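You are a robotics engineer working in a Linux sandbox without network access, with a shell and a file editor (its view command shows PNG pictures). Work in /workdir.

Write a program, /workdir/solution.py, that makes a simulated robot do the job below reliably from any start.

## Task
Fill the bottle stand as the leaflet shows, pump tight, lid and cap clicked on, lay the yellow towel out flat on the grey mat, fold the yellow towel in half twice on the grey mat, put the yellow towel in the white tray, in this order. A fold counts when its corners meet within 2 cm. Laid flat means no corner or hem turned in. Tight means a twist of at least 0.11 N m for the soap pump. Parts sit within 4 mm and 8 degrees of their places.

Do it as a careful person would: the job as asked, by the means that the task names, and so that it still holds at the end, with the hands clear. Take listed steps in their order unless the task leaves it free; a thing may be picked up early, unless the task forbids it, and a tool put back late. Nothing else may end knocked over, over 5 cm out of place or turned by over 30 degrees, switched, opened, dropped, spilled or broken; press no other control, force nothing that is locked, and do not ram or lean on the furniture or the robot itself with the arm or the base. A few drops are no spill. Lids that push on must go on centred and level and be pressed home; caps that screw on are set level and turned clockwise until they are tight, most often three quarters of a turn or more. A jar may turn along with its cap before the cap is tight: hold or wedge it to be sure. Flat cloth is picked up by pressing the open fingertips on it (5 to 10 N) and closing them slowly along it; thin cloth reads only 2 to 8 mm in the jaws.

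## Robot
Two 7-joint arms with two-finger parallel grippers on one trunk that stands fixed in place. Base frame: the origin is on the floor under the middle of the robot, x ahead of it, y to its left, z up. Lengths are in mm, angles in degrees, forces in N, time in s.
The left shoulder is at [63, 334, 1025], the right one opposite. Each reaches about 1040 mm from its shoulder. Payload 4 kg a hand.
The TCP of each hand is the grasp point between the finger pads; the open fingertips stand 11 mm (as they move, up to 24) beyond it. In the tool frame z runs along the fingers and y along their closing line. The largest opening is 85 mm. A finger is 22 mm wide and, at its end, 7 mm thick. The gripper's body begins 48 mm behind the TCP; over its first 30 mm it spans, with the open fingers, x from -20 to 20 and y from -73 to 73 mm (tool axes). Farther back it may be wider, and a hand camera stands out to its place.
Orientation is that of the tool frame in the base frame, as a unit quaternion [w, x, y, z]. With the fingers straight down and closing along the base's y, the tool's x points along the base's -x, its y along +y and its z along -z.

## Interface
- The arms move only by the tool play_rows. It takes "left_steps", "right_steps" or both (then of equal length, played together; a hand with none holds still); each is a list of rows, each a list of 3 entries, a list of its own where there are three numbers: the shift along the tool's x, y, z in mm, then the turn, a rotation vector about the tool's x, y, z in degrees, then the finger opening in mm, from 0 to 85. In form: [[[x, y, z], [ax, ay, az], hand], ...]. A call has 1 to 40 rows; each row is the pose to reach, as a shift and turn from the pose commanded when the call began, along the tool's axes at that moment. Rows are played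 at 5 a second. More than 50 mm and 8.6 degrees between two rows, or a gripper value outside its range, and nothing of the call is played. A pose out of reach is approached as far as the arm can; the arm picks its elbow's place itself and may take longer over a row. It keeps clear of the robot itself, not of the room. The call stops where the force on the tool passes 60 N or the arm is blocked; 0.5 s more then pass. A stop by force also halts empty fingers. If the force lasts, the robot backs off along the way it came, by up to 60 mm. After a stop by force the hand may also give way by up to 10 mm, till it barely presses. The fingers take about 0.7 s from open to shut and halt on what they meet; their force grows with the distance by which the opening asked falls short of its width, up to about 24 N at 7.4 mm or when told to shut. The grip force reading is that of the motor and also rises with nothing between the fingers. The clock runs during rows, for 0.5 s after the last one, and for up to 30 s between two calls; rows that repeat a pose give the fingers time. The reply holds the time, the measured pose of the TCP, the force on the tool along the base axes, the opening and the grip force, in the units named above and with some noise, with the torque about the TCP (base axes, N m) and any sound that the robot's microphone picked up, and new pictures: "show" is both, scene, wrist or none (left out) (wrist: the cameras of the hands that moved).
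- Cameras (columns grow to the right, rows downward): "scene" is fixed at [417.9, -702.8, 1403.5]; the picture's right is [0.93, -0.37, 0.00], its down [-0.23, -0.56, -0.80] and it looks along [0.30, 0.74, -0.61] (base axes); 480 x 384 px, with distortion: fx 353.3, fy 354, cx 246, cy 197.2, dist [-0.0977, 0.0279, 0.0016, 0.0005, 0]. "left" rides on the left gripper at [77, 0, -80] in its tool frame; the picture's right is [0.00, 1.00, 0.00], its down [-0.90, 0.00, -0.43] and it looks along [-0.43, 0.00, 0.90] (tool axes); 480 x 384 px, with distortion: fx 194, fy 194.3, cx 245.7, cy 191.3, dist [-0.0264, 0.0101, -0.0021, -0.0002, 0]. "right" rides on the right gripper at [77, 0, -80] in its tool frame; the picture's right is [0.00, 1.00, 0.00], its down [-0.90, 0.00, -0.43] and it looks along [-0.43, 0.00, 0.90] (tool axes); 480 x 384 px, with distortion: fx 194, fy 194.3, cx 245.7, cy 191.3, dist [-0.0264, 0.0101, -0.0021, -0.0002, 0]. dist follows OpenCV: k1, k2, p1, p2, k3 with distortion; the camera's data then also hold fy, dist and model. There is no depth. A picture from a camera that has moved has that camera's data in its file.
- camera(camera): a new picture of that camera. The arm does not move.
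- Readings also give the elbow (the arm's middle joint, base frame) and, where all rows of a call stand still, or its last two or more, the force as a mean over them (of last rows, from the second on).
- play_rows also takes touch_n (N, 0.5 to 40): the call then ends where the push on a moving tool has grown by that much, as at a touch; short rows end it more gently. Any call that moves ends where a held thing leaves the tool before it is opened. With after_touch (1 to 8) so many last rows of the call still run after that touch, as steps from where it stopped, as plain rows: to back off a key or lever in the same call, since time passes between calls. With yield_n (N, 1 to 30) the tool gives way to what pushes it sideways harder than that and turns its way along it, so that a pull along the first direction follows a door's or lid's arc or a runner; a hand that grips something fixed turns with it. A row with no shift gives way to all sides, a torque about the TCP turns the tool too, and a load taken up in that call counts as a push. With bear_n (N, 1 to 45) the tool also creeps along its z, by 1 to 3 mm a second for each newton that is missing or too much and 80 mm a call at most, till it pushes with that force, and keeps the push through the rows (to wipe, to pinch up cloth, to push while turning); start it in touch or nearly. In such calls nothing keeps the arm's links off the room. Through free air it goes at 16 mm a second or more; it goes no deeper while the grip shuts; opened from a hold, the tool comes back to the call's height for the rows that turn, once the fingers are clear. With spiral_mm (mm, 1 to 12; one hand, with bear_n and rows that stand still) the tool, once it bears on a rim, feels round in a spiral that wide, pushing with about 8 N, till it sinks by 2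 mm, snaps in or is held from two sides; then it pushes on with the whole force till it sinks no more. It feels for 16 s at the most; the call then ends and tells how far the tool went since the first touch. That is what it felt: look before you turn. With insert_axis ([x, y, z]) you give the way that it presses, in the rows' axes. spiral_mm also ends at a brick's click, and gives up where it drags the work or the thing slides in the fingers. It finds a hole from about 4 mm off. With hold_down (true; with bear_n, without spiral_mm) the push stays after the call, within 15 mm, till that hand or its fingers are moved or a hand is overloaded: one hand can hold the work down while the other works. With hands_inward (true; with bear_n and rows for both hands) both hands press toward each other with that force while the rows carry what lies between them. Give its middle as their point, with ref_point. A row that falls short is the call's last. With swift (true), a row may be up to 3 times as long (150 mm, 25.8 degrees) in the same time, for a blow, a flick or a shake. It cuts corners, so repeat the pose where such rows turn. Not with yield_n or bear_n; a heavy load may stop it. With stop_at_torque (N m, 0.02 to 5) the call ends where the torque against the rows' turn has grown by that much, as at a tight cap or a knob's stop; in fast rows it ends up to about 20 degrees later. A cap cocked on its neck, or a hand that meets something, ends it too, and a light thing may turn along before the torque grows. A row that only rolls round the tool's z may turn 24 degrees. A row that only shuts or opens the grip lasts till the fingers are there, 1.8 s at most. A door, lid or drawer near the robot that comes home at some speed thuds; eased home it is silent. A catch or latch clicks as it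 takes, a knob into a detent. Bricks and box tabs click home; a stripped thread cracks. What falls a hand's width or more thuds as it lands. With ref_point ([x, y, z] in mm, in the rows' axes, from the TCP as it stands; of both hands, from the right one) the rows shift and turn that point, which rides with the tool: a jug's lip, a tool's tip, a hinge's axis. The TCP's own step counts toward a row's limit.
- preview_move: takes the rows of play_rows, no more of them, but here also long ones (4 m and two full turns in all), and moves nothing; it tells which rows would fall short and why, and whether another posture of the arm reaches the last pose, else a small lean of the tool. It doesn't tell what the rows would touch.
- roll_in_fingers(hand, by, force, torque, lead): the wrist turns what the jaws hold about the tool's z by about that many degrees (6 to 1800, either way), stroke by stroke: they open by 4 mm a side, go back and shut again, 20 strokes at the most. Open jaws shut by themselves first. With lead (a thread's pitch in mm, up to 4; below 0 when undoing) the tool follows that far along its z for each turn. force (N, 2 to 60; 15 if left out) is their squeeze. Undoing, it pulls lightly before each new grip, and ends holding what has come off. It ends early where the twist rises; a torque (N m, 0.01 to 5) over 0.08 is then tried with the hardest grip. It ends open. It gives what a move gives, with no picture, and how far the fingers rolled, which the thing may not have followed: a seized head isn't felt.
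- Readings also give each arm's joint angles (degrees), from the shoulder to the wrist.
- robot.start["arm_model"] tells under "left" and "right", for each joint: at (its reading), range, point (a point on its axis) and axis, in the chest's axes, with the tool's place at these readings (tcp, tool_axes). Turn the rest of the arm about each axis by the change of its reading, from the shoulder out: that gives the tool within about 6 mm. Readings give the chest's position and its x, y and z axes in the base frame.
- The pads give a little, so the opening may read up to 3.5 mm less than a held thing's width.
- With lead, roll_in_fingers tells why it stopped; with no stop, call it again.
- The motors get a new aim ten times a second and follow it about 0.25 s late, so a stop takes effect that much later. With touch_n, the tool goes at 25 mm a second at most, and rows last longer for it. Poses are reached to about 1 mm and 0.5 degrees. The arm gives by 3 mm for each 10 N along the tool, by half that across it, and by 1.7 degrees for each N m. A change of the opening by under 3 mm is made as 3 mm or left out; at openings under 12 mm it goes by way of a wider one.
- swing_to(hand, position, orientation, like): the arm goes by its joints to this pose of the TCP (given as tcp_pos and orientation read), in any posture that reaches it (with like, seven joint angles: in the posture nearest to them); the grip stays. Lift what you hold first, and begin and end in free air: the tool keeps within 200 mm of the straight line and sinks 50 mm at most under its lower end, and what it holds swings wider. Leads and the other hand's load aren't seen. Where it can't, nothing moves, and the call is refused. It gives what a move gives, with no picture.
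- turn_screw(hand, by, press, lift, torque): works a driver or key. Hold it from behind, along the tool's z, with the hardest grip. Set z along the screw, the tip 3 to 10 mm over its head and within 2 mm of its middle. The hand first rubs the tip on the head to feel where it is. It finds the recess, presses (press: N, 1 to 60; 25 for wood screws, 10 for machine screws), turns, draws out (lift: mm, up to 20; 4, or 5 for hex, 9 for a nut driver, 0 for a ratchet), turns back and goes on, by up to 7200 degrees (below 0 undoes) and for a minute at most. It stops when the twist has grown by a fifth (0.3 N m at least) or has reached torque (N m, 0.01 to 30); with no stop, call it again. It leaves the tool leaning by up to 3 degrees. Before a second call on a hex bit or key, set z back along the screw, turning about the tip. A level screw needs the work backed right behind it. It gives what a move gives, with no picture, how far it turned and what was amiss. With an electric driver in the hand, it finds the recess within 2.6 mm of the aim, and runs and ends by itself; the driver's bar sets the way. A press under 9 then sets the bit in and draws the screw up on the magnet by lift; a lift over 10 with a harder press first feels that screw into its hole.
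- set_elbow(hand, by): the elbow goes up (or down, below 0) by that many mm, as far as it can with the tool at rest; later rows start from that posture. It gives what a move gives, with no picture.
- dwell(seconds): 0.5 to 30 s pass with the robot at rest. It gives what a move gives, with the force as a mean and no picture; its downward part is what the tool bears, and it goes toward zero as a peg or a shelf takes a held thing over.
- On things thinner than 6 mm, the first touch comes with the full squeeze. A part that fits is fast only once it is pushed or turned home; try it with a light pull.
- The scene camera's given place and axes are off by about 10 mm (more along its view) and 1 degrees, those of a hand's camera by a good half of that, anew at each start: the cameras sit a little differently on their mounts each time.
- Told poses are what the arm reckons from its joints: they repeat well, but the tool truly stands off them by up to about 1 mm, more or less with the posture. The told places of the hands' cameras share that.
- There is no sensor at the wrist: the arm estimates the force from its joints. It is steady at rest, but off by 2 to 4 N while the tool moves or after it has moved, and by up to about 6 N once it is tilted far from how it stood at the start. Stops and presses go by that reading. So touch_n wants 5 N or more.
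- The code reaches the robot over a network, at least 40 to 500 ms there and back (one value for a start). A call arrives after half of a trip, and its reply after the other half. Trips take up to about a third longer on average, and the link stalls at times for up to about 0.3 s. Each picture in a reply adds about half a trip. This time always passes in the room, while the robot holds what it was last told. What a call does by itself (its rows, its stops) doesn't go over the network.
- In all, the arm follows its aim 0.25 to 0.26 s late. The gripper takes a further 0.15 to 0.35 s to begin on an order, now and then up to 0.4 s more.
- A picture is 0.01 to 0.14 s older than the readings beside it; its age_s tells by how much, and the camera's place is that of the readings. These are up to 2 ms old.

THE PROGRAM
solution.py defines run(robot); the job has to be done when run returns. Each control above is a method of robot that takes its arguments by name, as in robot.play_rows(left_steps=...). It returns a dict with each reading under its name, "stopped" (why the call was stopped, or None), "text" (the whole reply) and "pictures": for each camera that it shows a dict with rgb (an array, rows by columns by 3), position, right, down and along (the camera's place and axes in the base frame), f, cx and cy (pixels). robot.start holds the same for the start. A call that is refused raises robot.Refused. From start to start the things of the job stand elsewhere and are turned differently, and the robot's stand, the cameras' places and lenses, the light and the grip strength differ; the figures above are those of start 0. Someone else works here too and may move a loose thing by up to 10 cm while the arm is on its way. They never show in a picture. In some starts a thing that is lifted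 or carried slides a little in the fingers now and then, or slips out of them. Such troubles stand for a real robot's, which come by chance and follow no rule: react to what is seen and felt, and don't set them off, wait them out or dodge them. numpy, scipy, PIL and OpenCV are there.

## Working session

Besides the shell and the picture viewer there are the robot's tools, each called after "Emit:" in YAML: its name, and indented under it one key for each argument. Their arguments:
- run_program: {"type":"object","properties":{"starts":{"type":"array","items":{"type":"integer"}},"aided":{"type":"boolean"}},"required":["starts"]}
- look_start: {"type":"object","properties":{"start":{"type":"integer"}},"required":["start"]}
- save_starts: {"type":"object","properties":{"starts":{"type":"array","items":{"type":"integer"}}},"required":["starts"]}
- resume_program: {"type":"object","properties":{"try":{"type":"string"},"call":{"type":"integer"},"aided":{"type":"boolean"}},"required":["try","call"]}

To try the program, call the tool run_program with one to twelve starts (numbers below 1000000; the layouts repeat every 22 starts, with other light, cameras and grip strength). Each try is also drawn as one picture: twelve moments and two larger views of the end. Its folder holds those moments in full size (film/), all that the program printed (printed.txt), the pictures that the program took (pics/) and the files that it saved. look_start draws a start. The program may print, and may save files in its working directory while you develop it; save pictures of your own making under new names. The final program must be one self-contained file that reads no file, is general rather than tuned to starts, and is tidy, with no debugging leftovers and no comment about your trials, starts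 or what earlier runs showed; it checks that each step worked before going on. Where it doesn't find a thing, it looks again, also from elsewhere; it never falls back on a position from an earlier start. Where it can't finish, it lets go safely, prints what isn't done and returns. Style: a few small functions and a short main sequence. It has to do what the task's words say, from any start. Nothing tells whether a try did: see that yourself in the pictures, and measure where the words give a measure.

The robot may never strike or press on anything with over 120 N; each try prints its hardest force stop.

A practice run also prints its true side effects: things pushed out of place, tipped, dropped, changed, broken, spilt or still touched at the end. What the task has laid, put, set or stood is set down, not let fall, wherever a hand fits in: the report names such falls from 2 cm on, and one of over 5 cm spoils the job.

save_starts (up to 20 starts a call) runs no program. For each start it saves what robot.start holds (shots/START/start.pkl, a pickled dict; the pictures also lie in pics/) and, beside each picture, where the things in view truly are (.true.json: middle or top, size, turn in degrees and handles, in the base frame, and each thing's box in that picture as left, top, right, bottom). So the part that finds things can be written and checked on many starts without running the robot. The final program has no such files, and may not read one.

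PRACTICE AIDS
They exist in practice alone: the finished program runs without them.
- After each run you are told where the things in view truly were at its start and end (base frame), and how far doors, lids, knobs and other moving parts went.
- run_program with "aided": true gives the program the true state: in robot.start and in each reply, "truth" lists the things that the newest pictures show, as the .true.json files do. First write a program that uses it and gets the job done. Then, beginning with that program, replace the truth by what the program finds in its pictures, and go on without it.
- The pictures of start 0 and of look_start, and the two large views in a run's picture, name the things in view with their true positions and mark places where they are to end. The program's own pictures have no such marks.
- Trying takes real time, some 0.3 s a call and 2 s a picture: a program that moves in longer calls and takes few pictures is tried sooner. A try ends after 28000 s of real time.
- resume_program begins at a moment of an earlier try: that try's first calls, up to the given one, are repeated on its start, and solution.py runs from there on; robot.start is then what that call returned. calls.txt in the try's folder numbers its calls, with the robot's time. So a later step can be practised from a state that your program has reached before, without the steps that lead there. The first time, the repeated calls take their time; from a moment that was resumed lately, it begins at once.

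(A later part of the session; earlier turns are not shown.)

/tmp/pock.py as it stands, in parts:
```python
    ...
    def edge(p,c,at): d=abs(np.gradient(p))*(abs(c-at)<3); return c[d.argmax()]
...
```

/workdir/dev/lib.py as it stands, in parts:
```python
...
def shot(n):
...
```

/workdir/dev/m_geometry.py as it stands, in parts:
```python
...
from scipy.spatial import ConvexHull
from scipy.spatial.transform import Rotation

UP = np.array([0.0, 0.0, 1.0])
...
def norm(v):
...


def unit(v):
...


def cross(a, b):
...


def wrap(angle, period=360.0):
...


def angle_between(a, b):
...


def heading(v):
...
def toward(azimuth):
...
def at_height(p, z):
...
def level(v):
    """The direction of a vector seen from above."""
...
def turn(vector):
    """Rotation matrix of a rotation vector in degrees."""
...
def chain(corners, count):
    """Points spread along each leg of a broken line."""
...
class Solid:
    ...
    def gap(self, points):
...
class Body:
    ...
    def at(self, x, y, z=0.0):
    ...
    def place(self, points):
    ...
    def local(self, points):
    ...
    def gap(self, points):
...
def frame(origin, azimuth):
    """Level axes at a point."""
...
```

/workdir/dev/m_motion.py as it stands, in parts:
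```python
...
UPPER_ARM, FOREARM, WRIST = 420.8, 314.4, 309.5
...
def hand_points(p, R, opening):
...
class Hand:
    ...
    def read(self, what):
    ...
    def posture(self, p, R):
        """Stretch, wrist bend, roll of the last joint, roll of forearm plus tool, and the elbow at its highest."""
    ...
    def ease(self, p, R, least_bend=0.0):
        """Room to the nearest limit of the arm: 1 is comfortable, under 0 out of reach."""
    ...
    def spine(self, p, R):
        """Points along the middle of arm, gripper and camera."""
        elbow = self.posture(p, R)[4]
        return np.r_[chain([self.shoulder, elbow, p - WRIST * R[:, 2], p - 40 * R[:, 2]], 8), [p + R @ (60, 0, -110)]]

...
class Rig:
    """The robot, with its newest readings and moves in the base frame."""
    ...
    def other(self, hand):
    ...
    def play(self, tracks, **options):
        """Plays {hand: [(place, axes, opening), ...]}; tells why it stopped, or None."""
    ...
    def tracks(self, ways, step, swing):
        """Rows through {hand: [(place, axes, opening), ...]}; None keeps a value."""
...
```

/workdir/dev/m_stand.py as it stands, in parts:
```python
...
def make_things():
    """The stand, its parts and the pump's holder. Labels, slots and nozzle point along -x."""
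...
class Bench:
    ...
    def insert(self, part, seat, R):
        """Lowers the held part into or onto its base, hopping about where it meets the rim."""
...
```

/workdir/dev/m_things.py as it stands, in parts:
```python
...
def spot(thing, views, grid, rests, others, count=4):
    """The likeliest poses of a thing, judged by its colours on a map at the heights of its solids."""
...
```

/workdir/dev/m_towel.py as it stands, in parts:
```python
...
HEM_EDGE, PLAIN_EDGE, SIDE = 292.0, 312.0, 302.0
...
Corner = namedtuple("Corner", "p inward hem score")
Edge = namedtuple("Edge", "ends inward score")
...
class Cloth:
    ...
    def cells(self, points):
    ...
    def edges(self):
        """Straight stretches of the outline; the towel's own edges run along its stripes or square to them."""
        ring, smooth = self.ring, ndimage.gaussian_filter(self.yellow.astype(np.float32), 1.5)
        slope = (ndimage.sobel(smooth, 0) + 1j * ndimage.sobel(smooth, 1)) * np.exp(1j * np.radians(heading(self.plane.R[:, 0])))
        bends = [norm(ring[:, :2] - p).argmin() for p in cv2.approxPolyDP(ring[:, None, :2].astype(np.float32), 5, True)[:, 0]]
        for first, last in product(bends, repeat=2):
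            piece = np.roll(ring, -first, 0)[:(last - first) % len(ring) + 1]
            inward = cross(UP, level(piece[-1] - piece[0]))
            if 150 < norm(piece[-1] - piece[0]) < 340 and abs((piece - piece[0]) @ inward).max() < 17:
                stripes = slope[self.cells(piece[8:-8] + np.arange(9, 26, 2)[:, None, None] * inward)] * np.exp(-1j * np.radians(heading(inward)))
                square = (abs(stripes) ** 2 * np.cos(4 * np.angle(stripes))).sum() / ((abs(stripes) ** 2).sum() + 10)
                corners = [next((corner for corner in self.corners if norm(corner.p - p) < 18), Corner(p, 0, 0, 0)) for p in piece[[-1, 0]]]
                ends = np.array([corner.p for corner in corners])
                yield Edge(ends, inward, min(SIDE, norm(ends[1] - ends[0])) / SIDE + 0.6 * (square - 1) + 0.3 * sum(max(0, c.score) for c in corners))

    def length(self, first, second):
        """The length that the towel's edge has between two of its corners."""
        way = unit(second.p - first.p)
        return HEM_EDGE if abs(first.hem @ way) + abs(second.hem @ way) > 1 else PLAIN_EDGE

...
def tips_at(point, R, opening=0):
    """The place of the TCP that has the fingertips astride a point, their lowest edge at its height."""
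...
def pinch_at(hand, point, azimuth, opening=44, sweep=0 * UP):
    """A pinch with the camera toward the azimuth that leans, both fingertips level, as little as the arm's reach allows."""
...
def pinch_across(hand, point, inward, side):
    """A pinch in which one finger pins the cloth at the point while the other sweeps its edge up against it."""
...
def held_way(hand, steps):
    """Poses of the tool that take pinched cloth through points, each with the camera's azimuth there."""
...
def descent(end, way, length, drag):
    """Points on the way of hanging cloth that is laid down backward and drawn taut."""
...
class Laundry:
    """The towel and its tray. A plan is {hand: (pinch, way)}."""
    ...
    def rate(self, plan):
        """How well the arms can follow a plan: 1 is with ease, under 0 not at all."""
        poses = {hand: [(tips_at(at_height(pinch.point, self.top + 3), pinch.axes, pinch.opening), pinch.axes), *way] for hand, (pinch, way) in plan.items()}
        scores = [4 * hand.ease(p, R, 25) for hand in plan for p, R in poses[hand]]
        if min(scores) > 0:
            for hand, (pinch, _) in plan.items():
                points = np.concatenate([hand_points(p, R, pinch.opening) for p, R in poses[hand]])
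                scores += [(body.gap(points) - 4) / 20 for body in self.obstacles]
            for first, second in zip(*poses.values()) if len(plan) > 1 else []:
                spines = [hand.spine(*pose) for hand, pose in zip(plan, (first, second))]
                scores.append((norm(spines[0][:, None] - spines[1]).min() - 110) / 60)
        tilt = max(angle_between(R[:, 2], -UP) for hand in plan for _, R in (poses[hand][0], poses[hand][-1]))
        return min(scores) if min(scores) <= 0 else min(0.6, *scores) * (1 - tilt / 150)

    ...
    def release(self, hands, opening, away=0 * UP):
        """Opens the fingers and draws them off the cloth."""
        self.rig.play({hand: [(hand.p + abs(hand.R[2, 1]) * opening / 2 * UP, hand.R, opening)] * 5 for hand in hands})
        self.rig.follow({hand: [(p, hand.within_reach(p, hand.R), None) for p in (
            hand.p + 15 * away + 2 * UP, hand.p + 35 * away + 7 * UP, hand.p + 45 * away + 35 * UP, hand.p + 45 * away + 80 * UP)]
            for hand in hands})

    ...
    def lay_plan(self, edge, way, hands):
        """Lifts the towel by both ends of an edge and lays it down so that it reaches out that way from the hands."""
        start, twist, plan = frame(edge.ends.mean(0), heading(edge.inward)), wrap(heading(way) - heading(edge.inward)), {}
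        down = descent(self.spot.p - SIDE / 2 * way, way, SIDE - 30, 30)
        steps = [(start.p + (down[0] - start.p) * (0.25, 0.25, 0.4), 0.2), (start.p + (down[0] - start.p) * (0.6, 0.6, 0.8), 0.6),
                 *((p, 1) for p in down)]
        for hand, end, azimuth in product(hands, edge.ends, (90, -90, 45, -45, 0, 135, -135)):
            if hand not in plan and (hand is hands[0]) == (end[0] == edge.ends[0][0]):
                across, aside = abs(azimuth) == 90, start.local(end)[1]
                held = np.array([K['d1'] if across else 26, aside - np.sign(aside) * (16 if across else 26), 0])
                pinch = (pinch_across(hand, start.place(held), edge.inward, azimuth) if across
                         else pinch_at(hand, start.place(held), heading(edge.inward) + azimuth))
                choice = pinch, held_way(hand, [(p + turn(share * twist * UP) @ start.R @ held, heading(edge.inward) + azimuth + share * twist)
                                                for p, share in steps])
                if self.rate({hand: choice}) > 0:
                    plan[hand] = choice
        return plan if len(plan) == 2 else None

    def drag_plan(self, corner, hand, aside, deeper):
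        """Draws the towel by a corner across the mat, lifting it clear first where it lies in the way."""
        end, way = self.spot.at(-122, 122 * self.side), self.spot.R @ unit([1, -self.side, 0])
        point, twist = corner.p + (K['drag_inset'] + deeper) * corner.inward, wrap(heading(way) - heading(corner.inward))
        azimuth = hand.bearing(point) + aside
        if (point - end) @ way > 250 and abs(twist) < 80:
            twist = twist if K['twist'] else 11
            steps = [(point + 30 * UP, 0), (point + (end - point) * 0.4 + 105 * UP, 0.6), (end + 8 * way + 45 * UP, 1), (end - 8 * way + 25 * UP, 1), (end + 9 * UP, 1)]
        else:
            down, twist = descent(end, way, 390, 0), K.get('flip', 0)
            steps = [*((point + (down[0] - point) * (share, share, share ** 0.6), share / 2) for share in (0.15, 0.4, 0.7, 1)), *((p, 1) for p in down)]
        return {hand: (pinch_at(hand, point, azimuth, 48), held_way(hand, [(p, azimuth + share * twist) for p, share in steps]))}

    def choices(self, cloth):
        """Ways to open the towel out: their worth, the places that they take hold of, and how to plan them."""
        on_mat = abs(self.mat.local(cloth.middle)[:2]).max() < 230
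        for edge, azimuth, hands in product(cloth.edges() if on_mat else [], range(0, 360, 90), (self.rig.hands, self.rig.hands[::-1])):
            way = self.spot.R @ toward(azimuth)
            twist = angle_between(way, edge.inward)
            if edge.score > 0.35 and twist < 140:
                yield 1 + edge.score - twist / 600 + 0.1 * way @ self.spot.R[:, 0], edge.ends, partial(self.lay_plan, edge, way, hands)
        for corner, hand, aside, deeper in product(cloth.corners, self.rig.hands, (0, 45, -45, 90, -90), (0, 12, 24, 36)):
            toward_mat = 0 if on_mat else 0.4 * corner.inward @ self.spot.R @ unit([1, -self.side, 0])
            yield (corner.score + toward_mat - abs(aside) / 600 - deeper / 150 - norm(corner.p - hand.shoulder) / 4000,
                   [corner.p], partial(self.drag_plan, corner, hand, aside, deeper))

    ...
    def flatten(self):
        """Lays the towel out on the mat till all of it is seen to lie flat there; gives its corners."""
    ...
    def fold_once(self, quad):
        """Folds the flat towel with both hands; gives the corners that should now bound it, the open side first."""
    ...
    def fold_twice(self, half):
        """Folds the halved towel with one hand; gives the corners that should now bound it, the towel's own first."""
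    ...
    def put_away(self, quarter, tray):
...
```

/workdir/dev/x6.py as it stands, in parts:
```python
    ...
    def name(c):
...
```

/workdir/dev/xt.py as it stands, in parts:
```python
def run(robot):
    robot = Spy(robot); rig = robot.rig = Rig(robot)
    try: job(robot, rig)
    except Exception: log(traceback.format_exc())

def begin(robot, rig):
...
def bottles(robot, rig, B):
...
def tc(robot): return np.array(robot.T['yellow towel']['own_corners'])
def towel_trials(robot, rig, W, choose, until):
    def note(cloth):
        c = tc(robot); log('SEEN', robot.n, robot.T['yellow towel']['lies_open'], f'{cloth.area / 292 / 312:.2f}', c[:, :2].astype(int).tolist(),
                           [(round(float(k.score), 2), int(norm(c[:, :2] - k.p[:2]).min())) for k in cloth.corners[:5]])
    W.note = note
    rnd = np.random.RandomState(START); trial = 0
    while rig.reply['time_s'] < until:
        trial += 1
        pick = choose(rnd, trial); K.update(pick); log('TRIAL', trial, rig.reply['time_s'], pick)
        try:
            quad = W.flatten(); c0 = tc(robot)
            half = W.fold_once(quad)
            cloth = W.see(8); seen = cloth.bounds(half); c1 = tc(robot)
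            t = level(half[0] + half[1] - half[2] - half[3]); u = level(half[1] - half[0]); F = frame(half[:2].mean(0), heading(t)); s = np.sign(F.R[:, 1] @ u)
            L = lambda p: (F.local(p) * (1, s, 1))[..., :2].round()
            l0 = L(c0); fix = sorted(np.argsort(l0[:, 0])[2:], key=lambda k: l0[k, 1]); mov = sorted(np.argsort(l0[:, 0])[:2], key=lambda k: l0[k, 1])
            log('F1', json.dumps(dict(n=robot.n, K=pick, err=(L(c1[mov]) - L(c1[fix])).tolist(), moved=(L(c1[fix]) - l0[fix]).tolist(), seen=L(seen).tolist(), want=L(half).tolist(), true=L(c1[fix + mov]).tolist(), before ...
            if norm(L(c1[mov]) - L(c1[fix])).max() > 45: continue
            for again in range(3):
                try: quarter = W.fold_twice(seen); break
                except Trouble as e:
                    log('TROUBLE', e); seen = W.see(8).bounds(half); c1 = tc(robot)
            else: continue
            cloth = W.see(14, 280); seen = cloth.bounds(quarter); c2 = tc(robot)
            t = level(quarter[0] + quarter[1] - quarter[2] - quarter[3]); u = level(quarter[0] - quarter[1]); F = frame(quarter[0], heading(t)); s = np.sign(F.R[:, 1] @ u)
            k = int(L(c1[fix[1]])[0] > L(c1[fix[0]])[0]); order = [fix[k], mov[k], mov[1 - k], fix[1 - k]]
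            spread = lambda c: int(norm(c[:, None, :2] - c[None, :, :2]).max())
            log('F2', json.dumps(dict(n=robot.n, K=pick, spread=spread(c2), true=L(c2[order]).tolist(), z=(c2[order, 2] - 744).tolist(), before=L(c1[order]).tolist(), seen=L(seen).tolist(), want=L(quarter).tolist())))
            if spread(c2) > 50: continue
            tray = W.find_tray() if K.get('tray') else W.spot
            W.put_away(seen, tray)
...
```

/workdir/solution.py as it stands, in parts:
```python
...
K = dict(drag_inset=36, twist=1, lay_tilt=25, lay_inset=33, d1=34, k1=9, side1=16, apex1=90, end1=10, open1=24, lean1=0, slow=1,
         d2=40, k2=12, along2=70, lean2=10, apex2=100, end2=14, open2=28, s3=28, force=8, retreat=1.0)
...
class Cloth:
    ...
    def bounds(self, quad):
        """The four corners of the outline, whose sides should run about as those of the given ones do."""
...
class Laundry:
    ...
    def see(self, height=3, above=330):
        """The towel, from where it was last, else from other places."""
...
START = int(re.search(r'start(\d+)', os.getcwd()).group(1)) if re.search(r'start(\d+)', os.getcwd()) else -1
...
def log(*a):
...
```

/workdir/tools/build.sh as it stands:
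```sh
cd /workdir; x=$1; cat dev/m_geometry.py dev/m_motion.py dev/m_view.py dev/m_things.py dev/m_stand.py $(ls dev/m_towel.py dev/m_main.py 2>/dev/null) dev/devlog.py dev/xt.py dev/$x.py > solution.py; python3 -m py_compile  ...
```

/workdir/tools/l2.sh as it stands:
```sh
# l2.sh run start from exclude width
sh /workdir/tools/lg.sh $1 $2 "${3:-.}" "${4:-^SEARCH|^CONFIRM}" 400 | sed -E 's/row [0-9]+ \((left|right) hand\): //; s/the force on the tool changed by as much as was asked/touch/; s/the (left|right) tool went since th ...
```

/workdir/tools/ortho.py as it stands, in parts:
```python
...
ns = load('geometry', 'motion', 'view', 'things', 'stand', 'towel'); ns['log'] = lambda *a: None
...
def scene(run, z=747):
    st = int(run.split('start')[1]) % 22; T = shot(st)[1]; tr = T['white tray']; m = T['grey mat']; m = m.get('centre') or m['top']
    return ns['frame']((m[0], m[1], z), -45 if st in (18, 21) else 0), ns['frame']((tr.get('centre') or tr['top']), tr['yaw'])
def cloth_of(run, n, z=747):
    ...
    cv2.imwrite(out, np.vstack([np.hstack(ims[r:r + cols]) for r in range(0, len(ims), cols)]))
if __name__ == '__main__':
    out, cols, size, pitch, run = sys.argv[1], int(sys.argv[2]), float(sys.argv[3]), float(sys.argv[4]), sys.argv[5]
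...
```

View /tmp/a.png

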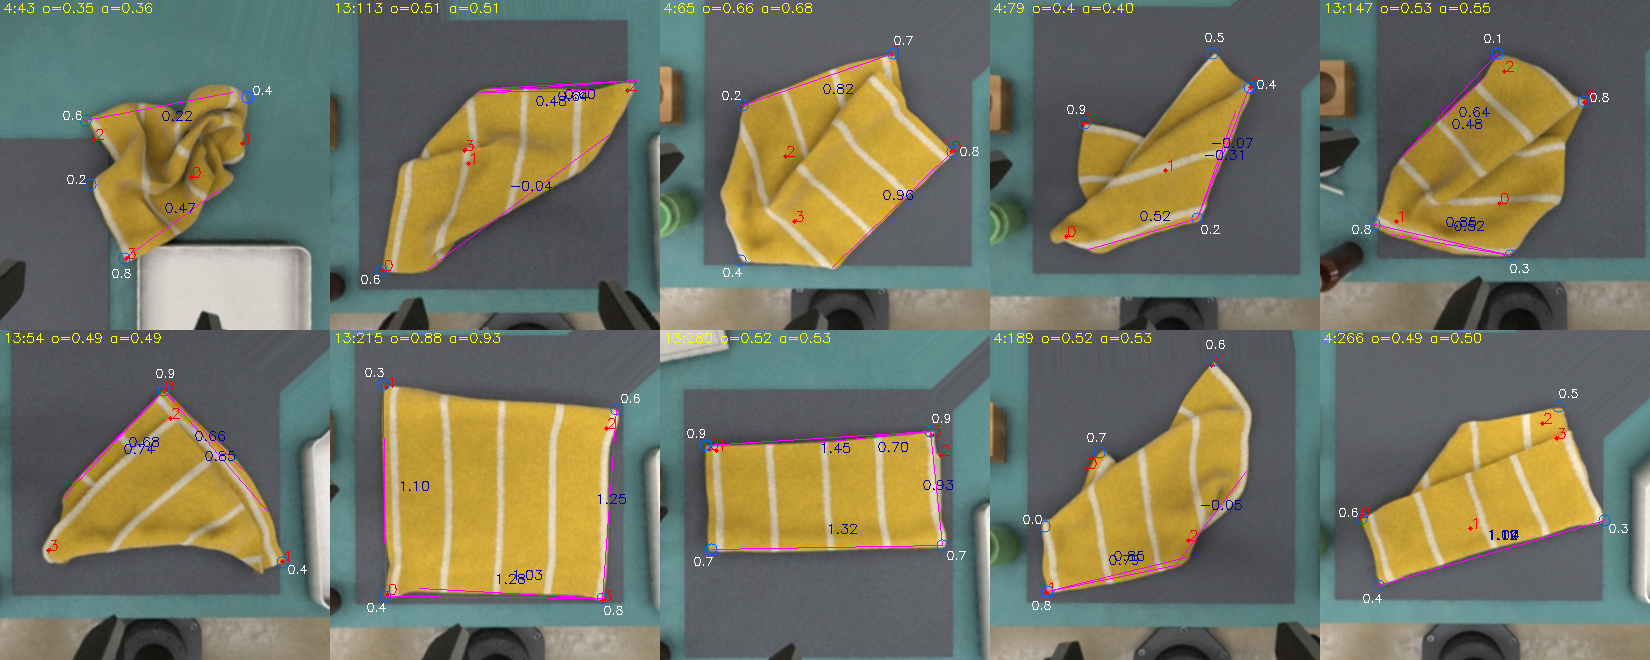

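```bash
cd /workdir; cat > tools/plantest.py <<'E'
import sys,time,types; sys.path.insert(0,'/workdir/tools')
from ortho import *
ns['log']=lambda *a: print('   ',*a) if a[0][:4]=='PLAN' else None; globals().update(ns)
class Stop(Exception): pass
def setup(n):
    s,T=shot(n); rig=Rig(types.SimpleNamespace(start=s))
    mat=frame(T['grey mat']['top'],T['grey mat']['yaw']+90)
    things=make_things(); stand,soap,jar,gargle,cap,lid,pump,holder=things
    stand.p=at_height(mat.at(45,323),740); stand.R=mat.R
    for t,o in ((soap,(0,65,6)),(jar,(0,-2.5,6)),(gargle,(0,-69,6)),(cap,(0,-69,74)),(pump,(0,65,95))): t.p=stand.place(np.array(o,float)); t.R=mat.R
    Laundry.find_tray=lambda s: None; W=Laundry(rig,mat,[stand,soap,jar,gargle,cap,pump]); W.walls.p=W.tray.p=at_height(T['white tray']['top'],740); W.walls.R=W.tray.R=turn(T['white tray']['yaw']*UP)
    return W,T
def stop(plan): raise Stop
if __name__=='__main__':
  for run,n in (('4',43),('13',38),('18',24),('18',35),('18',83),('13',113),('4',65),('4',79),('13',147),('13',54),('13',215),('13',280),('18',313)):
    W,T=setup(int(run)); cl,_=cloth_of('019_start'+run,n); W.see=lambda *a: cl; W.pinch=stop; K['always']=1; t0=time.time(); print(run,n)
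    try: W.flatten()
    except Stop: print('    %.1f s'%(time.time()-t0))
  for n in (0,5,18):
    W,T=setup(n); print('START',n)
    quad=np.array([W.spot.at(a*146,b*156,3) for a,b in ((-1,-1),(1,-1),(1,1),(-1,1))])
    W.pinch=lambda plan: np.array([9.]); W.release=lambda *a: None; W.carry=lambda ways: print('      ',[(h.name,w[-1][0].round().tolist(),round(angle_between(w[-1][1][:,2],-UP))) for h,w in ways.items()])
    t0=time.time(); half=W.fold_once(quad)
    for K['lift'] in 'edge','corner':
        qu=W.fold_twice(half); W.put_away(qu,W.tray)
    print('    %.1f s'%(time.time()-t0))
E
python3 tools/plantest.py 2>&1 | cut -c1-220
```

```text
4 43
    PLAN drag 1.0163258818870593 0.3777670964098288 [[735.0, -124.0]] [('right', 16, False, [588.0, 207.0, 778.0])]
    0.0 s
13 38
    PLAN drag 1.1455117914147963 0.3462351048553014 [[784.0, -83.0]] [('right', 17, False, [588.0, 208.0, 778.0])]
    0.0 s
18 24
    PLAN drag 1.0986854015299912 0.6 [[414.0, -687.0]] [('right', -46, False, [488.0, -338.0, 777.0])]
    0.0 s
18 35
    PLAN lay 2.1276447425533545 0.1128088924364801 [[281.0, -508.0], [480.0, -276.0]] [('right', -132, True, [501.0, -689.0, 775.0]), ('left', 3, False, [306.0, -505.0, 776.0])]
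    4.5 s
18 83
    PLAN lay 2.1953001960030694 0.11731708110827746 [[249.0, -532.0], [456.0, -315.0]] [('right', -133, True, [499.0, -687.0, 775.0]), ('left', 2, False, [308.0, -507.0, 776.0])]
    4.1 s
13 113
    PLAN drag 0.5022914459287435 0.6 [[554.0, 246.0]] [('left', -13, False, [583.0, 206.0, 775.0])]
    3.6 s
4 65
    PLAN lay 1.9887037350296624 0.5184595387593594 [[686.0, -72.0], [524.0, 96.0]] [('right', 134, True, [588.0, -16.0, 775.0]), ('left', 134, True, [588.0, 184.0, 775.0])]
    0.2 s
4 79
    PLAN drag 0.6924607840221424 0.6 [[738.0, 204.0]] [('left', -13, False, [583.0, 206.0, 775.0])]
    0.5 s
13 147
    PLAN drag 0.6478998814712084 0.6 [[574.0, 281.0]] [('left', -10, False, [583.0, 206.0, 775.0])]
    3.1 s
13 54
    PLAN drag 0.6380641253195443 0.552 [[814.0, 65.0]] [('left', -21, False, [583.0, 206.0, 775.0])]
    3.9 s
13 215
    PLAN lay 2.376664225598561 0.6 [[535.0, -67.0], [538.0, 237.0]] [('right', 89, True, [588.0, -52.0, 775.0]), ('left', 89, True, [588.0, 220.0, 775.0])]
    0.3 s
13 280
    PLAN lay 2.4190880834731163 0.6 [[685.0, -84.0], [680.0, 241.0]] [('right', 91, True, [588.0, -62.0, 775.0]), ('left', 91, True, [588.0, 230.0, 775.0])]
    0.3 s
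18 313
    PLAN lay 1.6306498706175137 0.2826151818146362 [[387.0, -470.0], [475.0, -290.0]] [('right', -117, True, [464.0, -652.0, 775.0]), ('left', -117, True, [347.0, -524.0, 775.0])]
    0.8 s
START 0
    PLAN fold1 0.7392 0.0 [90, 90]
       [('left', [822.0, 223.0, 781.0], 10), ('right', [819.0, -51.0, 781.0], 18)]
    PLAN fold2 0.528 -90.0 [('left', 0)]
       [('left', [783.0, -46.0, 793.0], 18)]
    PLAN tray 0.5359999999999999 [('right', 0, [652.0, -319.0, 785.0])]
       [('right', [652.0, -319.0, 785.0], 0)]
    PLAN fold2 0.528 -90.0 [('left', 0)]
       [('left', [783.0, -46.0, 793.0], 18)]
    PLAN tray 0.35522971327001035 [('left', -45, [683.0, -328.0, 785.0])]
       [('left', [683.0, -328.0, 785.0], 40)]
    1.9 s
START 5
    PLAN fold1 0.728 0.0 [-90, 90]
       [('left', [818.0, 18.0, 781.0], 20), ('right', [822.0, -255.0, 781.0], 10)]
    PLAN fold2 0.52 -90.0 [('right', 0)]
       [('right', [783.0, -250.0, 791.0], 2)]
    PLAN tray 0.568 [('right', 0, [643.0, -475.0, 785.0])]
       [('right', [643.0, -475.0, 785.0], 0)]
    PLAN fold2 0.52 -90.0 [('right', 0)]
       [('right', [783.0, -250.0, 791.0], 2)]
    PLAN tray 0.260824616495611 [('right', 135, [678.0, -494.0, 785.0])]
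       [('right', [678.0, -494.0, 785.0], 0)]
    2.0 s
START 18
    PLAN fold1 0.5663999999999999 -135.0 [-45, -45]
       [('left', [306.0, -504.0, 782.0], 32), ('right', [487.0, -695.0, 781.0], 0)]
    PLAN fold2 0.6 135.0 [('right', -135)]
       [('right', [339.0, -483.0, 791.0], 0)]
    PLAN tray 0.552 [('right', 45, [141.0, -708.0, 785.0])]
       [('right', [141.0, -708.0, 785.0], 0)]
    PLAN fold2 0.6 135.0 [('right', -135)]
       [('right', [339.0, -483.0, 791.0], 0)]
    PLAN tray 0.28490073494136303 [('right', 0, [103.0, -718.0, 785.0])]
       [('right', [103.0, -718.0, 785.0], 0)]
    2.0 s
```

```bash
cd /workdir; cat > /tmp/t5.py <<'E'
import sys; sys.path.insert(0,'/workdir/tools')
from plantest import *
def why(W,plan):
    poses = {hand: [(tips_at(at_height(pinch.point,W.top+3), pinch.axes, pinch.opening), pinch.axes), *way] for hand, (pinch, way) in plan.items()}
    out=[]
    for hand,(pinch,_) in plan.items():
        e=[hand.ease(p,R,25) for p,R in poses[hand]]; k=int(np.argmin(e))
        points = np.concatenate([hand_points(p, R, pinch.opening) for p, R in poses[hand]])
        g=[b.gap(points) for b in W.obstacles]
        out.append((hand.name[0],round(heading(pinch.axes[:,0])),'ease',round(min(e),2),k,np.round(hand.posture(*poses[hand][k])[:4]).tolist(),'gap',round(min(g)),int(np.argmin(g))))
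    if len(plan)>1:
        out.append([int(norm(h0.spine(*a)[:,None]-h1.spine(*b)).min()) for (h0,h1) in [tuple(plan)] for a,b in zip(*poses.values())])
    return out
for run,n in (('13',113),('13',147),('13',54)):
    W,T=setup(int(run)); cl,_=cloth_of('019_start'+run,n); print(run,n)
    for w,pl,mk in sorted(W.choices(cl),key=lambda c:-c[0])[:6]:
        if len(pl)<2: continue
        e,way,hands=mk.args
        plan=mk(); print(round(w,2),pl[:,:2].round().tolist(),round(heading(way)),hands[0].name,plan and why(W,plan))
        if plan is None and hands[0].name=='right' and n==113 and abs(heading(way))>170:
            r=W.rate; W.rate=lambda p: (print('     ',why(W,p)),r(p))[1]; mk(); W.rate=r
E
python3 /tmp/t5.py 2>&1 | cut -c1-250
```

```text
13 113
1.54 [[803.0, 112.0], [820.0, -112.0]] 180 left [('l', -87, 'ease', np.float64(0.05), 0, [729.0, 81.0, 102.0, 46.0], 'gap', 19, 4), ('r', 138, 'ease', np.float64(0.31), 0, [719.0, 71.0, -105.0, -127.0], 'gap', 19, 6), [188, 94, 86, 86, 86, 106, 114, 
1.54 [[803.0, 112.0], [820.0, -112.0]] 180 right [('r', -177, 'ease', np.float64(0.39), 6, [715.0, 52.0, -145.0, -145.0], 'gap', 65, 7), ('l', -177, 'ease', np.float64(0.17), 6, [724.0, 75.0, 155.0, 155.0], 'gap', 17, 6), [23, 17, 18, 28, 13, 28, 41,
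1.5 [[803.0, 112.0], [820.0, -112.0]] -90 left [('l', -87, 'ease', np.float64(0.05), 0, [729.0, 81.0, 102.0, 46.0], 'gap', 19, 4), ('r', -132, 'ease', np.float64(0.24), 1, [721.0, 79.0, 133.0, 133.0], 'gap', 38, 6), [233, 117, 98, 90, 70, 70, 71, 72,
1.5 [[803.0, 112.0], [820.0, -112.0]] -90 right [('r', -177, 'ease', np.float64(0.0), 1, [723.0, 77.0, -170.0, -170.0], 'gap', 84, 0), ('l', -177, 'ease', np.float64(0.23), 9, [722.0, 78.0, 80.0, 80.0], 'gap', 17, 6), [23, 25, 15, 80, 66, 69, 70, 75,
1.49 [[809.0, 92.0], [820.0, -112.0]] 180 left [('l', -134, 'ease', np.float64(0.23), 0, [722.0, 74.0, 91.0, 127.0], 'gap', 56, 7), ('r', 136, 'ease', np.float64(0.35), 4, [717.0, 100.0, -103.0, -103.0], 'gap', 21, 6), [19, 74, 67, 67, 67, 82, 100, 1
1.49 [[809.0, 92.0], [820.0, -112.0]] 180 right [('r', -179, 'ease', np.float64(0.24), 0, [721.0, 60.0, -143.0, -157.0], 'gap', 65, 7), ('l', -179, 'ease', np.float64(0.15), 5, [725.0, 90.0, 153.0, 153.0], 'gap', 19, 6), [16, 17, 14, 28, 22, 19, 43, 
13 147
1.93 [[532.0, 92.0], [574.0, 281.0]] 0 left [('l', 78, 'ease', np.float64(0.34), 5, [718.0, 85.0, -117.0, -117.0], 'gap', 88, 6), ('r', 78, 'ease', np.float64(0.24), 6, [721.0, 78.0, -49.0, -49.0], 'gap', 81, 0), [32, 58, 54, 31, 48, 29, 28, 44, 50, 
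1.93 [[532.0, 92.0], [574.0, 281.0]] 0 right [('r', 78, 'ease', np.float64(0.29), 5, [720.0, 85.0, -62.0, -62.0], 'gap', 88, 6), ('l', 78, 'ease', np.float64(0.36), 5, [717.0, 95.0, -105.0, -105.0], 'gap', 77, 0), [102, 105, 127, 141, 126, 109, 102, 
1.72 [[532.0, 92.0], [574.0, 281.0]] -90 left [('l', 78, 'ease', np.float64(0.34), 4, [718.0, 98.0, -32.0, -32.0], 'gap', 84, 0), ('r', 78, 'ease', np.float64(0.17), 1, [724.0, 76.0, -22.0, -22.0], 'gap', 77, 0), [32, 38, 19, 81, 64, 62, 64, 67, 68, 
1.72 [[532.0, 92.0], [574.0, 281.0]] -90 right [('r', 78, 'ease', np.float64(0.22), 7, [722.0, 75.0, 42.0, 42.0], 'gap', 83, 0), ('l', 78, 'ease', np.float64(0.18), 8, [724.0, 80.0, -10.0, -10.0], 'gap', 50, 0), [102, 102, 95, 60, 60, 76, 79, 83, 88,
1.68 [[532.0, 92.0], [574.0, 281.0]] 90 left [('l', -102, 'ease', np.float64(0.18), 6, [724.0, 75.0, -23.0, -23.0], 'gap', 46, 6), ('r', 78, 'ease', np.float64(0.32), 5, [718.0, 89.0, -143.0, -143.0], 'gap', 46, 6), [32, 72, 79, 144, 118, 80, 71, 75,
1.68 [[532.0, 92.0], [574.0, 281.0]] 90 right [('r', 78, 'ease', np.float64(0.14), 7, [726.0, 72.0, -157.0, -157.0], 'gap', 34, 6), ('l', -102, 'ease', 1.0, 0, [530.0, 43.0, 94.0, 94.0], 'gap', 46, 6), [42, 49, 85, 75, 66, 50, 32, 30, 29, 29]]
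13 54
1.78 [[814.0, 65.0], [644.0, -80.0]] 90 left [('l', 41, 'ease', np.float64(0.21), 9, [723.0, 61.0, -26.0, -26.0], 'gap', 46, 6), ('r', 41, 'ease', np.float64(0.34), 2, [718.0, 85.0, 24.0, 24.0], 'gap', 26, 6), [24, 125, 123, 136, 114, 80, 80, 88, 90,
1.78 [[814.0, 65.0], [644.0, -80.0]] 90 right [('r', 41, 'ease', np.float64(0.31), 6, [719.0, 65.0, 25.0, 25.0], 'gap', 43, 6), ('l', 41, 'ease', np.float64(0.48), 0, [712.0, 78.0, -75.0, -75.0], 'gap', 26, 6), [25, 12, 47, 104, 81, 78, 89, 79, 75, 7
1.73 [[814.0, 65.0], [644.0, -80.0]] 0 left [('l', -139, 'ease', np.float64(0.22), 2, [706.0, 44.0, -163.0, -163.0], 'gap', 73, 6), ('r', 41, 'ease', np.float64(0.17), 7, [724.0, 80.0, 134.0, 134.0], 'gap', 26, 6), [24, 55, 46, 26, 34, 31, 33, 51, 53
1.73 [[814.0, 65.0], [644.0, -80.0]] 0 right [('r', 41, 'ease', np.float64(0.38), 1, [716.0, 51.0, 13.0, 13.0], 'gap', 85, 7), ('l', -139, 'ease', np.float64(0.32), 2, [718.0, 87.0, -159.0, -159.0], 'gap', 26, 6), [25, 47, 178, 199, 194, 191, 191, 19
1.67 [[665.0, 206.0], [814.0, 65.0]] -90 left [('l', -44, 'ease', np.float64(0.23), 3, [722.0, 92.0, -37.0, -38.0], 'gap', 69, 0), ('r', 1, 'ease', np.float64(0.26), 2, [721.0, 77.0, -5.0, -5.0], 'gap', 67, 0), [84, 90, 71, 69, 57, 54, 54, 57, 57, 57
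1.67 [[665.0, 206.0], [814.0, 65.0]] -90 right [('r', -89, 'ease', np.float64(0.25), 4, [721.0, 101.0, 75.0, 75.0], 'gap', 73, 0), ('l', -44, 'ease', np.float64(0.12), 7, [726.0, 81.0, -11.0, -11.0], 'gap', 50, 0), [89, 8, 41, 82, 66, 79, 83, 84, 94,
```

```bash
cd /workdir; python3 - <<'E'
import re
f='dev/m_towel.py'; s=open(f).read()
old=s[s.index("            for first, second in zip(*poses.values()) if len(plan) > 1 else []:"):s.index("        tilt = max(angle_between(R[:, 2], -UP) for hand in plan")]
s=s.replace(old,'''            for pair in zip(*poses.values()) if len(plan) > 1 else []:
                scores.append((cdist(*(hand.spine(*pose) for hand, pose in zip(plan, pair))).min() - 115) / 60)
                scores.append((cdist(*(hand_points(*pose, 44) for pose in pair)).min() - 30) / 60)
''')
old=s[s.index("        start, twist, plan = frame(edge.ends.mean(0)"):s.index("    def drag_plan")]
s=s.replace(old,'''        start, twist = frame(edge.ends.mean(0), heading(edge.inward)), wrap(heading(way) - heading(edge.inward))
        down = descent(self.spot.p - SIDE / 2 * way, way, SIDE - 30, 30)
        steps = [(start.p + (down[0] - start.p) * (0.25, 0.25, 0.4), 0.2), (start.p + (down[0] - start.p) * (0.6, 0.6, 0.8), 0.6),
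                 *((p, 1) for p in down)]

        @lru_cache(None)
        def part(number, side):
            hand, aside, across = hands[number], start.local(edge.ends[number])[1], abs(side) == 90
            held, azimuth = np.array([K['d1'] if across else 26, aside - np.sign(aside) * (16 if across else 26), 0]), heading(edge.inward) + side
            pinch = pinch_across(hand, start.place(held), edge.inward, side) if across else pinch_at(hand, start.place(held), azimuth)
            plan = {hand: (pinch, held_way(hand, [(p + turn(share * twist * UP) @ start.R @ held, azimuth + share * twist) for p, share in steps]))}
            return plan if self.rate(plan) > 0 else None

        for sides in sorted(product((90, -90, 45, -45, 135, -135, 0, 180), repeat=2), key=lambda sides: abs(np.abs(sides) - 90).sum() + 0.1 * (sides[1] - sides[0])):
            if part(0, sides[0]) and part(1, sides[1]) and self.rate({**part(0, sides[0]), **part(1, sides[1])}) > 0:
                return {**part(0, sides[0]), **part(1, sides[1])}
        return None

''')
old=s[s.index("        for edge, azimuth, hands in product(cloth.edges()"):s.index("        for corner, hand, aside, deeper in product(cloth.corners")]
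s=s.replace(old,'''        for edge, azimuth in product(cloth.edges() if on_mat else [], range(0, 360, 90)):
            way = self.spot.R @ toward(azimuth)
            twist, first = angle_between(way, edge.inward), cross(UP, unit(way + edge.inward))
            hands = sorted(self.rig.hands, key=lambda hand: -hand.shoulder @ first)
            if twist < 140:
                yield 1 + edge.score - twist / 600 + 0.1 * way @ self.spot.R[:, 0], edge.ends, partial(self.lay_plan, edge, way, hands)
''')
old=s[s.index("        bends = [norm(ring[:, :2] - p).argmin()"):s.index("    def length(self")]
s=s.replace(old,'''        bends = [norm(ring[:, :2] - p).argmin() for p in cv2.approxPolyDP(ring[:, None, :2].astype(np.float32), 5, True)[:, 0]]
        edges = []
        for first, last in product(bends, repeat=2):
            piece = np.roll(ring, -first, 0)[:(last - first) % len(ring) + 1]
            inward = cross(UP, level(piece[-1] - piece[0]))
            if 150 < norm(piece[-1] - piece[0]) < 340 and abs((piece - piece[0]) @ inward).max() < 17:
                stripes = slope[self.cells(piece[8:-8] + np.arange(9, 26, 2)[:, None, None] * inward)] * np.exp(-1j * np.radians(heading(inward)))
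                square = (abs(stripes) ** 2 * np.cos(4 * np.angle(stripes))).sum() / ((abs(stripes) ** 2).sum() + 10)
                corners = [next((corner for corner in self.corners if norm(corner.p - p) < 18), Corner(p, 0, 0, 0)) for p in piece[[0, -1]]]
                ends = np.array([corner.p for corner in corners])
                edges.append(Edge(ends, inward, min(1, norm(ends[1] - ends[0]) / SIDE) + 0.6 * (square - 1) + 0.3 * sum(max(0, c.score) for c in corners)))
        return [edge for edge in edges if edge.score > 0.35 and not any(other.score > edge.score and other.inward @ edge.inward > 0.9 for other in edges)]

''')
s=s.replace('''        """Opens the fingers and draws them off the cloth."""
''','''        """Opens the fingers, low over the table, and draws them off the cloth."""
        drop = min(hand.p[2] for hand in hands) - self.top - 70
        if drop > 0:
            self.rig.play(self.rig.tracks({hand: [(hand.p - drop * UP, None, None)] for hand in hands}, 28.0, 7.0))
''')
open(f,'w').write(s)
f='dev/m_motion.py'; s=open(f).read()
s=s.replace('''        """Points along the middle of arm, gripper and camera."""
        elbow = self.posture(p, R)[4]
        return np.r_[chain([self.shoulder, elbow, p - WRIST * R[:, 2], p - 40 * R[:, 2]], 8), [p + R @ (60, 0, -110)]]''','''        """Points along the middle of the arm."""
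        return chain([self.shoulder, self.posture(p, R)[4], p - WRIST * R[:, 2], p - 150 * R[:, 2]], 8)''')
open(f,'w').write(s)
f='dev/m_geometry.py'; s=open(f).read()
s=s.replace("from scipy.spatial.transform","from scipy.spatial.distance import cdist\nfrom scipy.spatial.transform"); open(f,'w').write(s)
E
python3 tools/plantest.py 2>&1 | cut -c1-220 | head -40 | sed -E 's/([0-9]\.[0-9]{2})[0-9]+/\1/g' | paste - - -
```

```text
4 43	    PLAN drag 1.01 0.37 [[735.0, -124.0]] [('right', 16, False, [588.0, 207.0, 778.0])]	    0.0 s
13 38	    PLAN drag 1.14 0.34 [[784.0, -83.0]] [('right', 17, False, [588.0, 208.0, 778.0])]	    0.0 s
18 24	    PLAN drag 1.09 0.6 [[414.0, -687.0]] [('right', -46, False, [488.0, -338.0, 777.0])]	    0.0 s
18 35	    PLAN lay 2.45 0.41 [[281.0, -508.0], [484.0, -721.0]] [('left', -91, False, [310.0, -508.0, 776.0]), ('right', -46, True, [498.0, -686.0, 775.0])]	    0.5 s
18 83	    PLAN lay 2.29 0.37 [[249.0, -532.0], [463.0, -733.0]] [('left', -88, False, [310.0, -509.0, 776.0]), ('right', -43, True, [497.0, -685.0, 775.0])]	    2.5 s
13 113	    PLAN lay 1.53 0.03 [[820.0, -112.0], [803.0, 112.0]] [('right', -42, False, [827.0, -12.0, 775.0]), ('left', -87, True, [817.0, 178.0, 775.0])]	    0.3 s
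4 65	    PLAN lay 1.98 0.6 [[524.0, 96.0], [686.0, -72.0]] [('left', 134, True, [588.0, 184.0, 775.0]), ('right', -46, True, [588.0, -16.0, 775.0])]	    0.2 s
4 79	    PLAN drag 0.69 0.6 [[738.0, 204.0]] [('left', -13, False, [583.0, 206.0, 775.0])]	    5.4 s
13 147	    PLAN lay 1.92 0.37 [[574.0, 281.0], [532.0, 92.0]] [('left', 78, True, [588.0, 165.0, 775.0]), ('right', -102, True, [588.0, 3.0, 775.0])]	    0.2 s
13 54	    PLAN lay 1.66 0.24 [[644.0, -80.0], [814.0, 65.0]] [('right', -94, False, [827.0, -12.0, 775.0]), ('left', -4, False, [830.0, 178.0, 776.0])]	    4.0 s
13 215	    PLAN lay 2.37 0.6 [[538.0, 237.0], [535.0, -67.0]] [('left', 89, True, [588.0, 220.0, 775.0]), ('right', -91, True, [588.0, -52.0, 775.0])]	    0.2 s
13 280	    PLAN lay 2.41 0.6 [[680.0, 241.0], [685.0, -84.0]] [('left', 91, True, [588.0, 230.0, 775.0]), ('right', -89, True, [588.0, -62.0, 775.0])]	    0.2 s
18 313	    PLAN lay 1.63 0.02 [[475.0, -290.0], [387.0, -470.0]] [('left', -117, True, [347.0, -524.0, 775.0]), ('right', -117, True, [464.0, -652.0, 775.0])]	    0.4 s
START 0		
```

```bash
cd /workdir; python3 - <<'E'
f='dev/xt.py'; s=open(f).read()
s=s.replace("""                           [(round(float(k.score), 2), int(norm(c[:, :2] - k.p[:2]).min())) for k in cloth.corners[:5]])
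""","""                           [(round(float(k.score), 2), int(norm(c[:, :2] - k.p[:2]).min())) for k in cloth.corners[:5]])
        if rig.reply['time_s'] > until + (0 if K.get('phase') == 'flat' else 120): raise TimeoutError
""")
s=s.replace("quad = W.flatten(); c0 = tc(robot)","K['phase'] = 'flat'; quad = W.flatten(); c0 = tc(robot); K['phase'] = 'fold'")
s=s.replace("""                    log('TROUBLE', e); seen = W.see(8).bounds(half); c1 = tc(robot)
""","""                    log('TROUBLE', e); seen = W.see(8).bounds(half); c1 = tc(robot); pick = {**pick, **VARIANTS[rnd.randint(len(VARIANTS))]}; K.update(pick); log('RETRY', pick['v'])
""")
s=s.replace("    except Exception: log(traceback.format_exc())","    except TimeoutError: log('TIME')\n    except Exception: log(traceback.format_exc())")
open(f,'w').write(s)
E
cat > dev/x11.py <<'E'

VARIANTS = [dict(v=1, d2=34, sweep2=1, lean2=0), dict(v=2, d2=50, sweep2=1, lean2=0), dict(v=3, d2=34, sweep2=0, lean2=0), dict(v=4, d2=34, sweep2=1, lean2=7)]
NAMES = 'twist always stretch lag d1 retreat open1 end1 v along2 lift'.split()
FIRST = {0: (0,0,0,0,34,1,24,10,1,70,'edge'), 2: (0,1,1,1,34,0,24,10,2,70,'corner'), 5: (1,0,1,0,34,1,40,10,3,70,'edge'), 8: (1,1,0,1,28,1,24,10,1,50,'edge'),
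         11: (1,0,1,1,28,0,40,10,2,50,'edge'), 14: (0,0,0,1,40,1,24,10,3,50,'corner'), 16: (1,1,1,0,40,0,24,10,4,70,'edge'), 18: (0,0,1,1,34,1,24,16,1,70,'corner'),
         43: (1,1,0,0,28,1,24,16,2,70,'edge')}
def choose(r, trial):
    rows = list(FIRST.values())
    pick = dict(zip(NAMES, FIRST[START] if trial == 1 else [rows[r.randint(9)][k] for k in range(len(NAMES))]))
    return {**pick, **VARIANTS[pick['v'] - 1], 'tray': int(START in (0, 5, 18, 16) and trial == 1), 'always': pick['always'] * (trial == 1)}

def job(robot, rig):
    mat, B = begin(robot, rig)
    if START in (21, 12, 6): return bottles(robot, rig, B)
    towel_trials(robot, rig, Laundry(rig, mat, [B.stand]), choose, 430)
E
sh tools/build.sh x11; python3 -m pyflakes solution.py 2>/dev/null | head
```

```text
1711 solution.py
```

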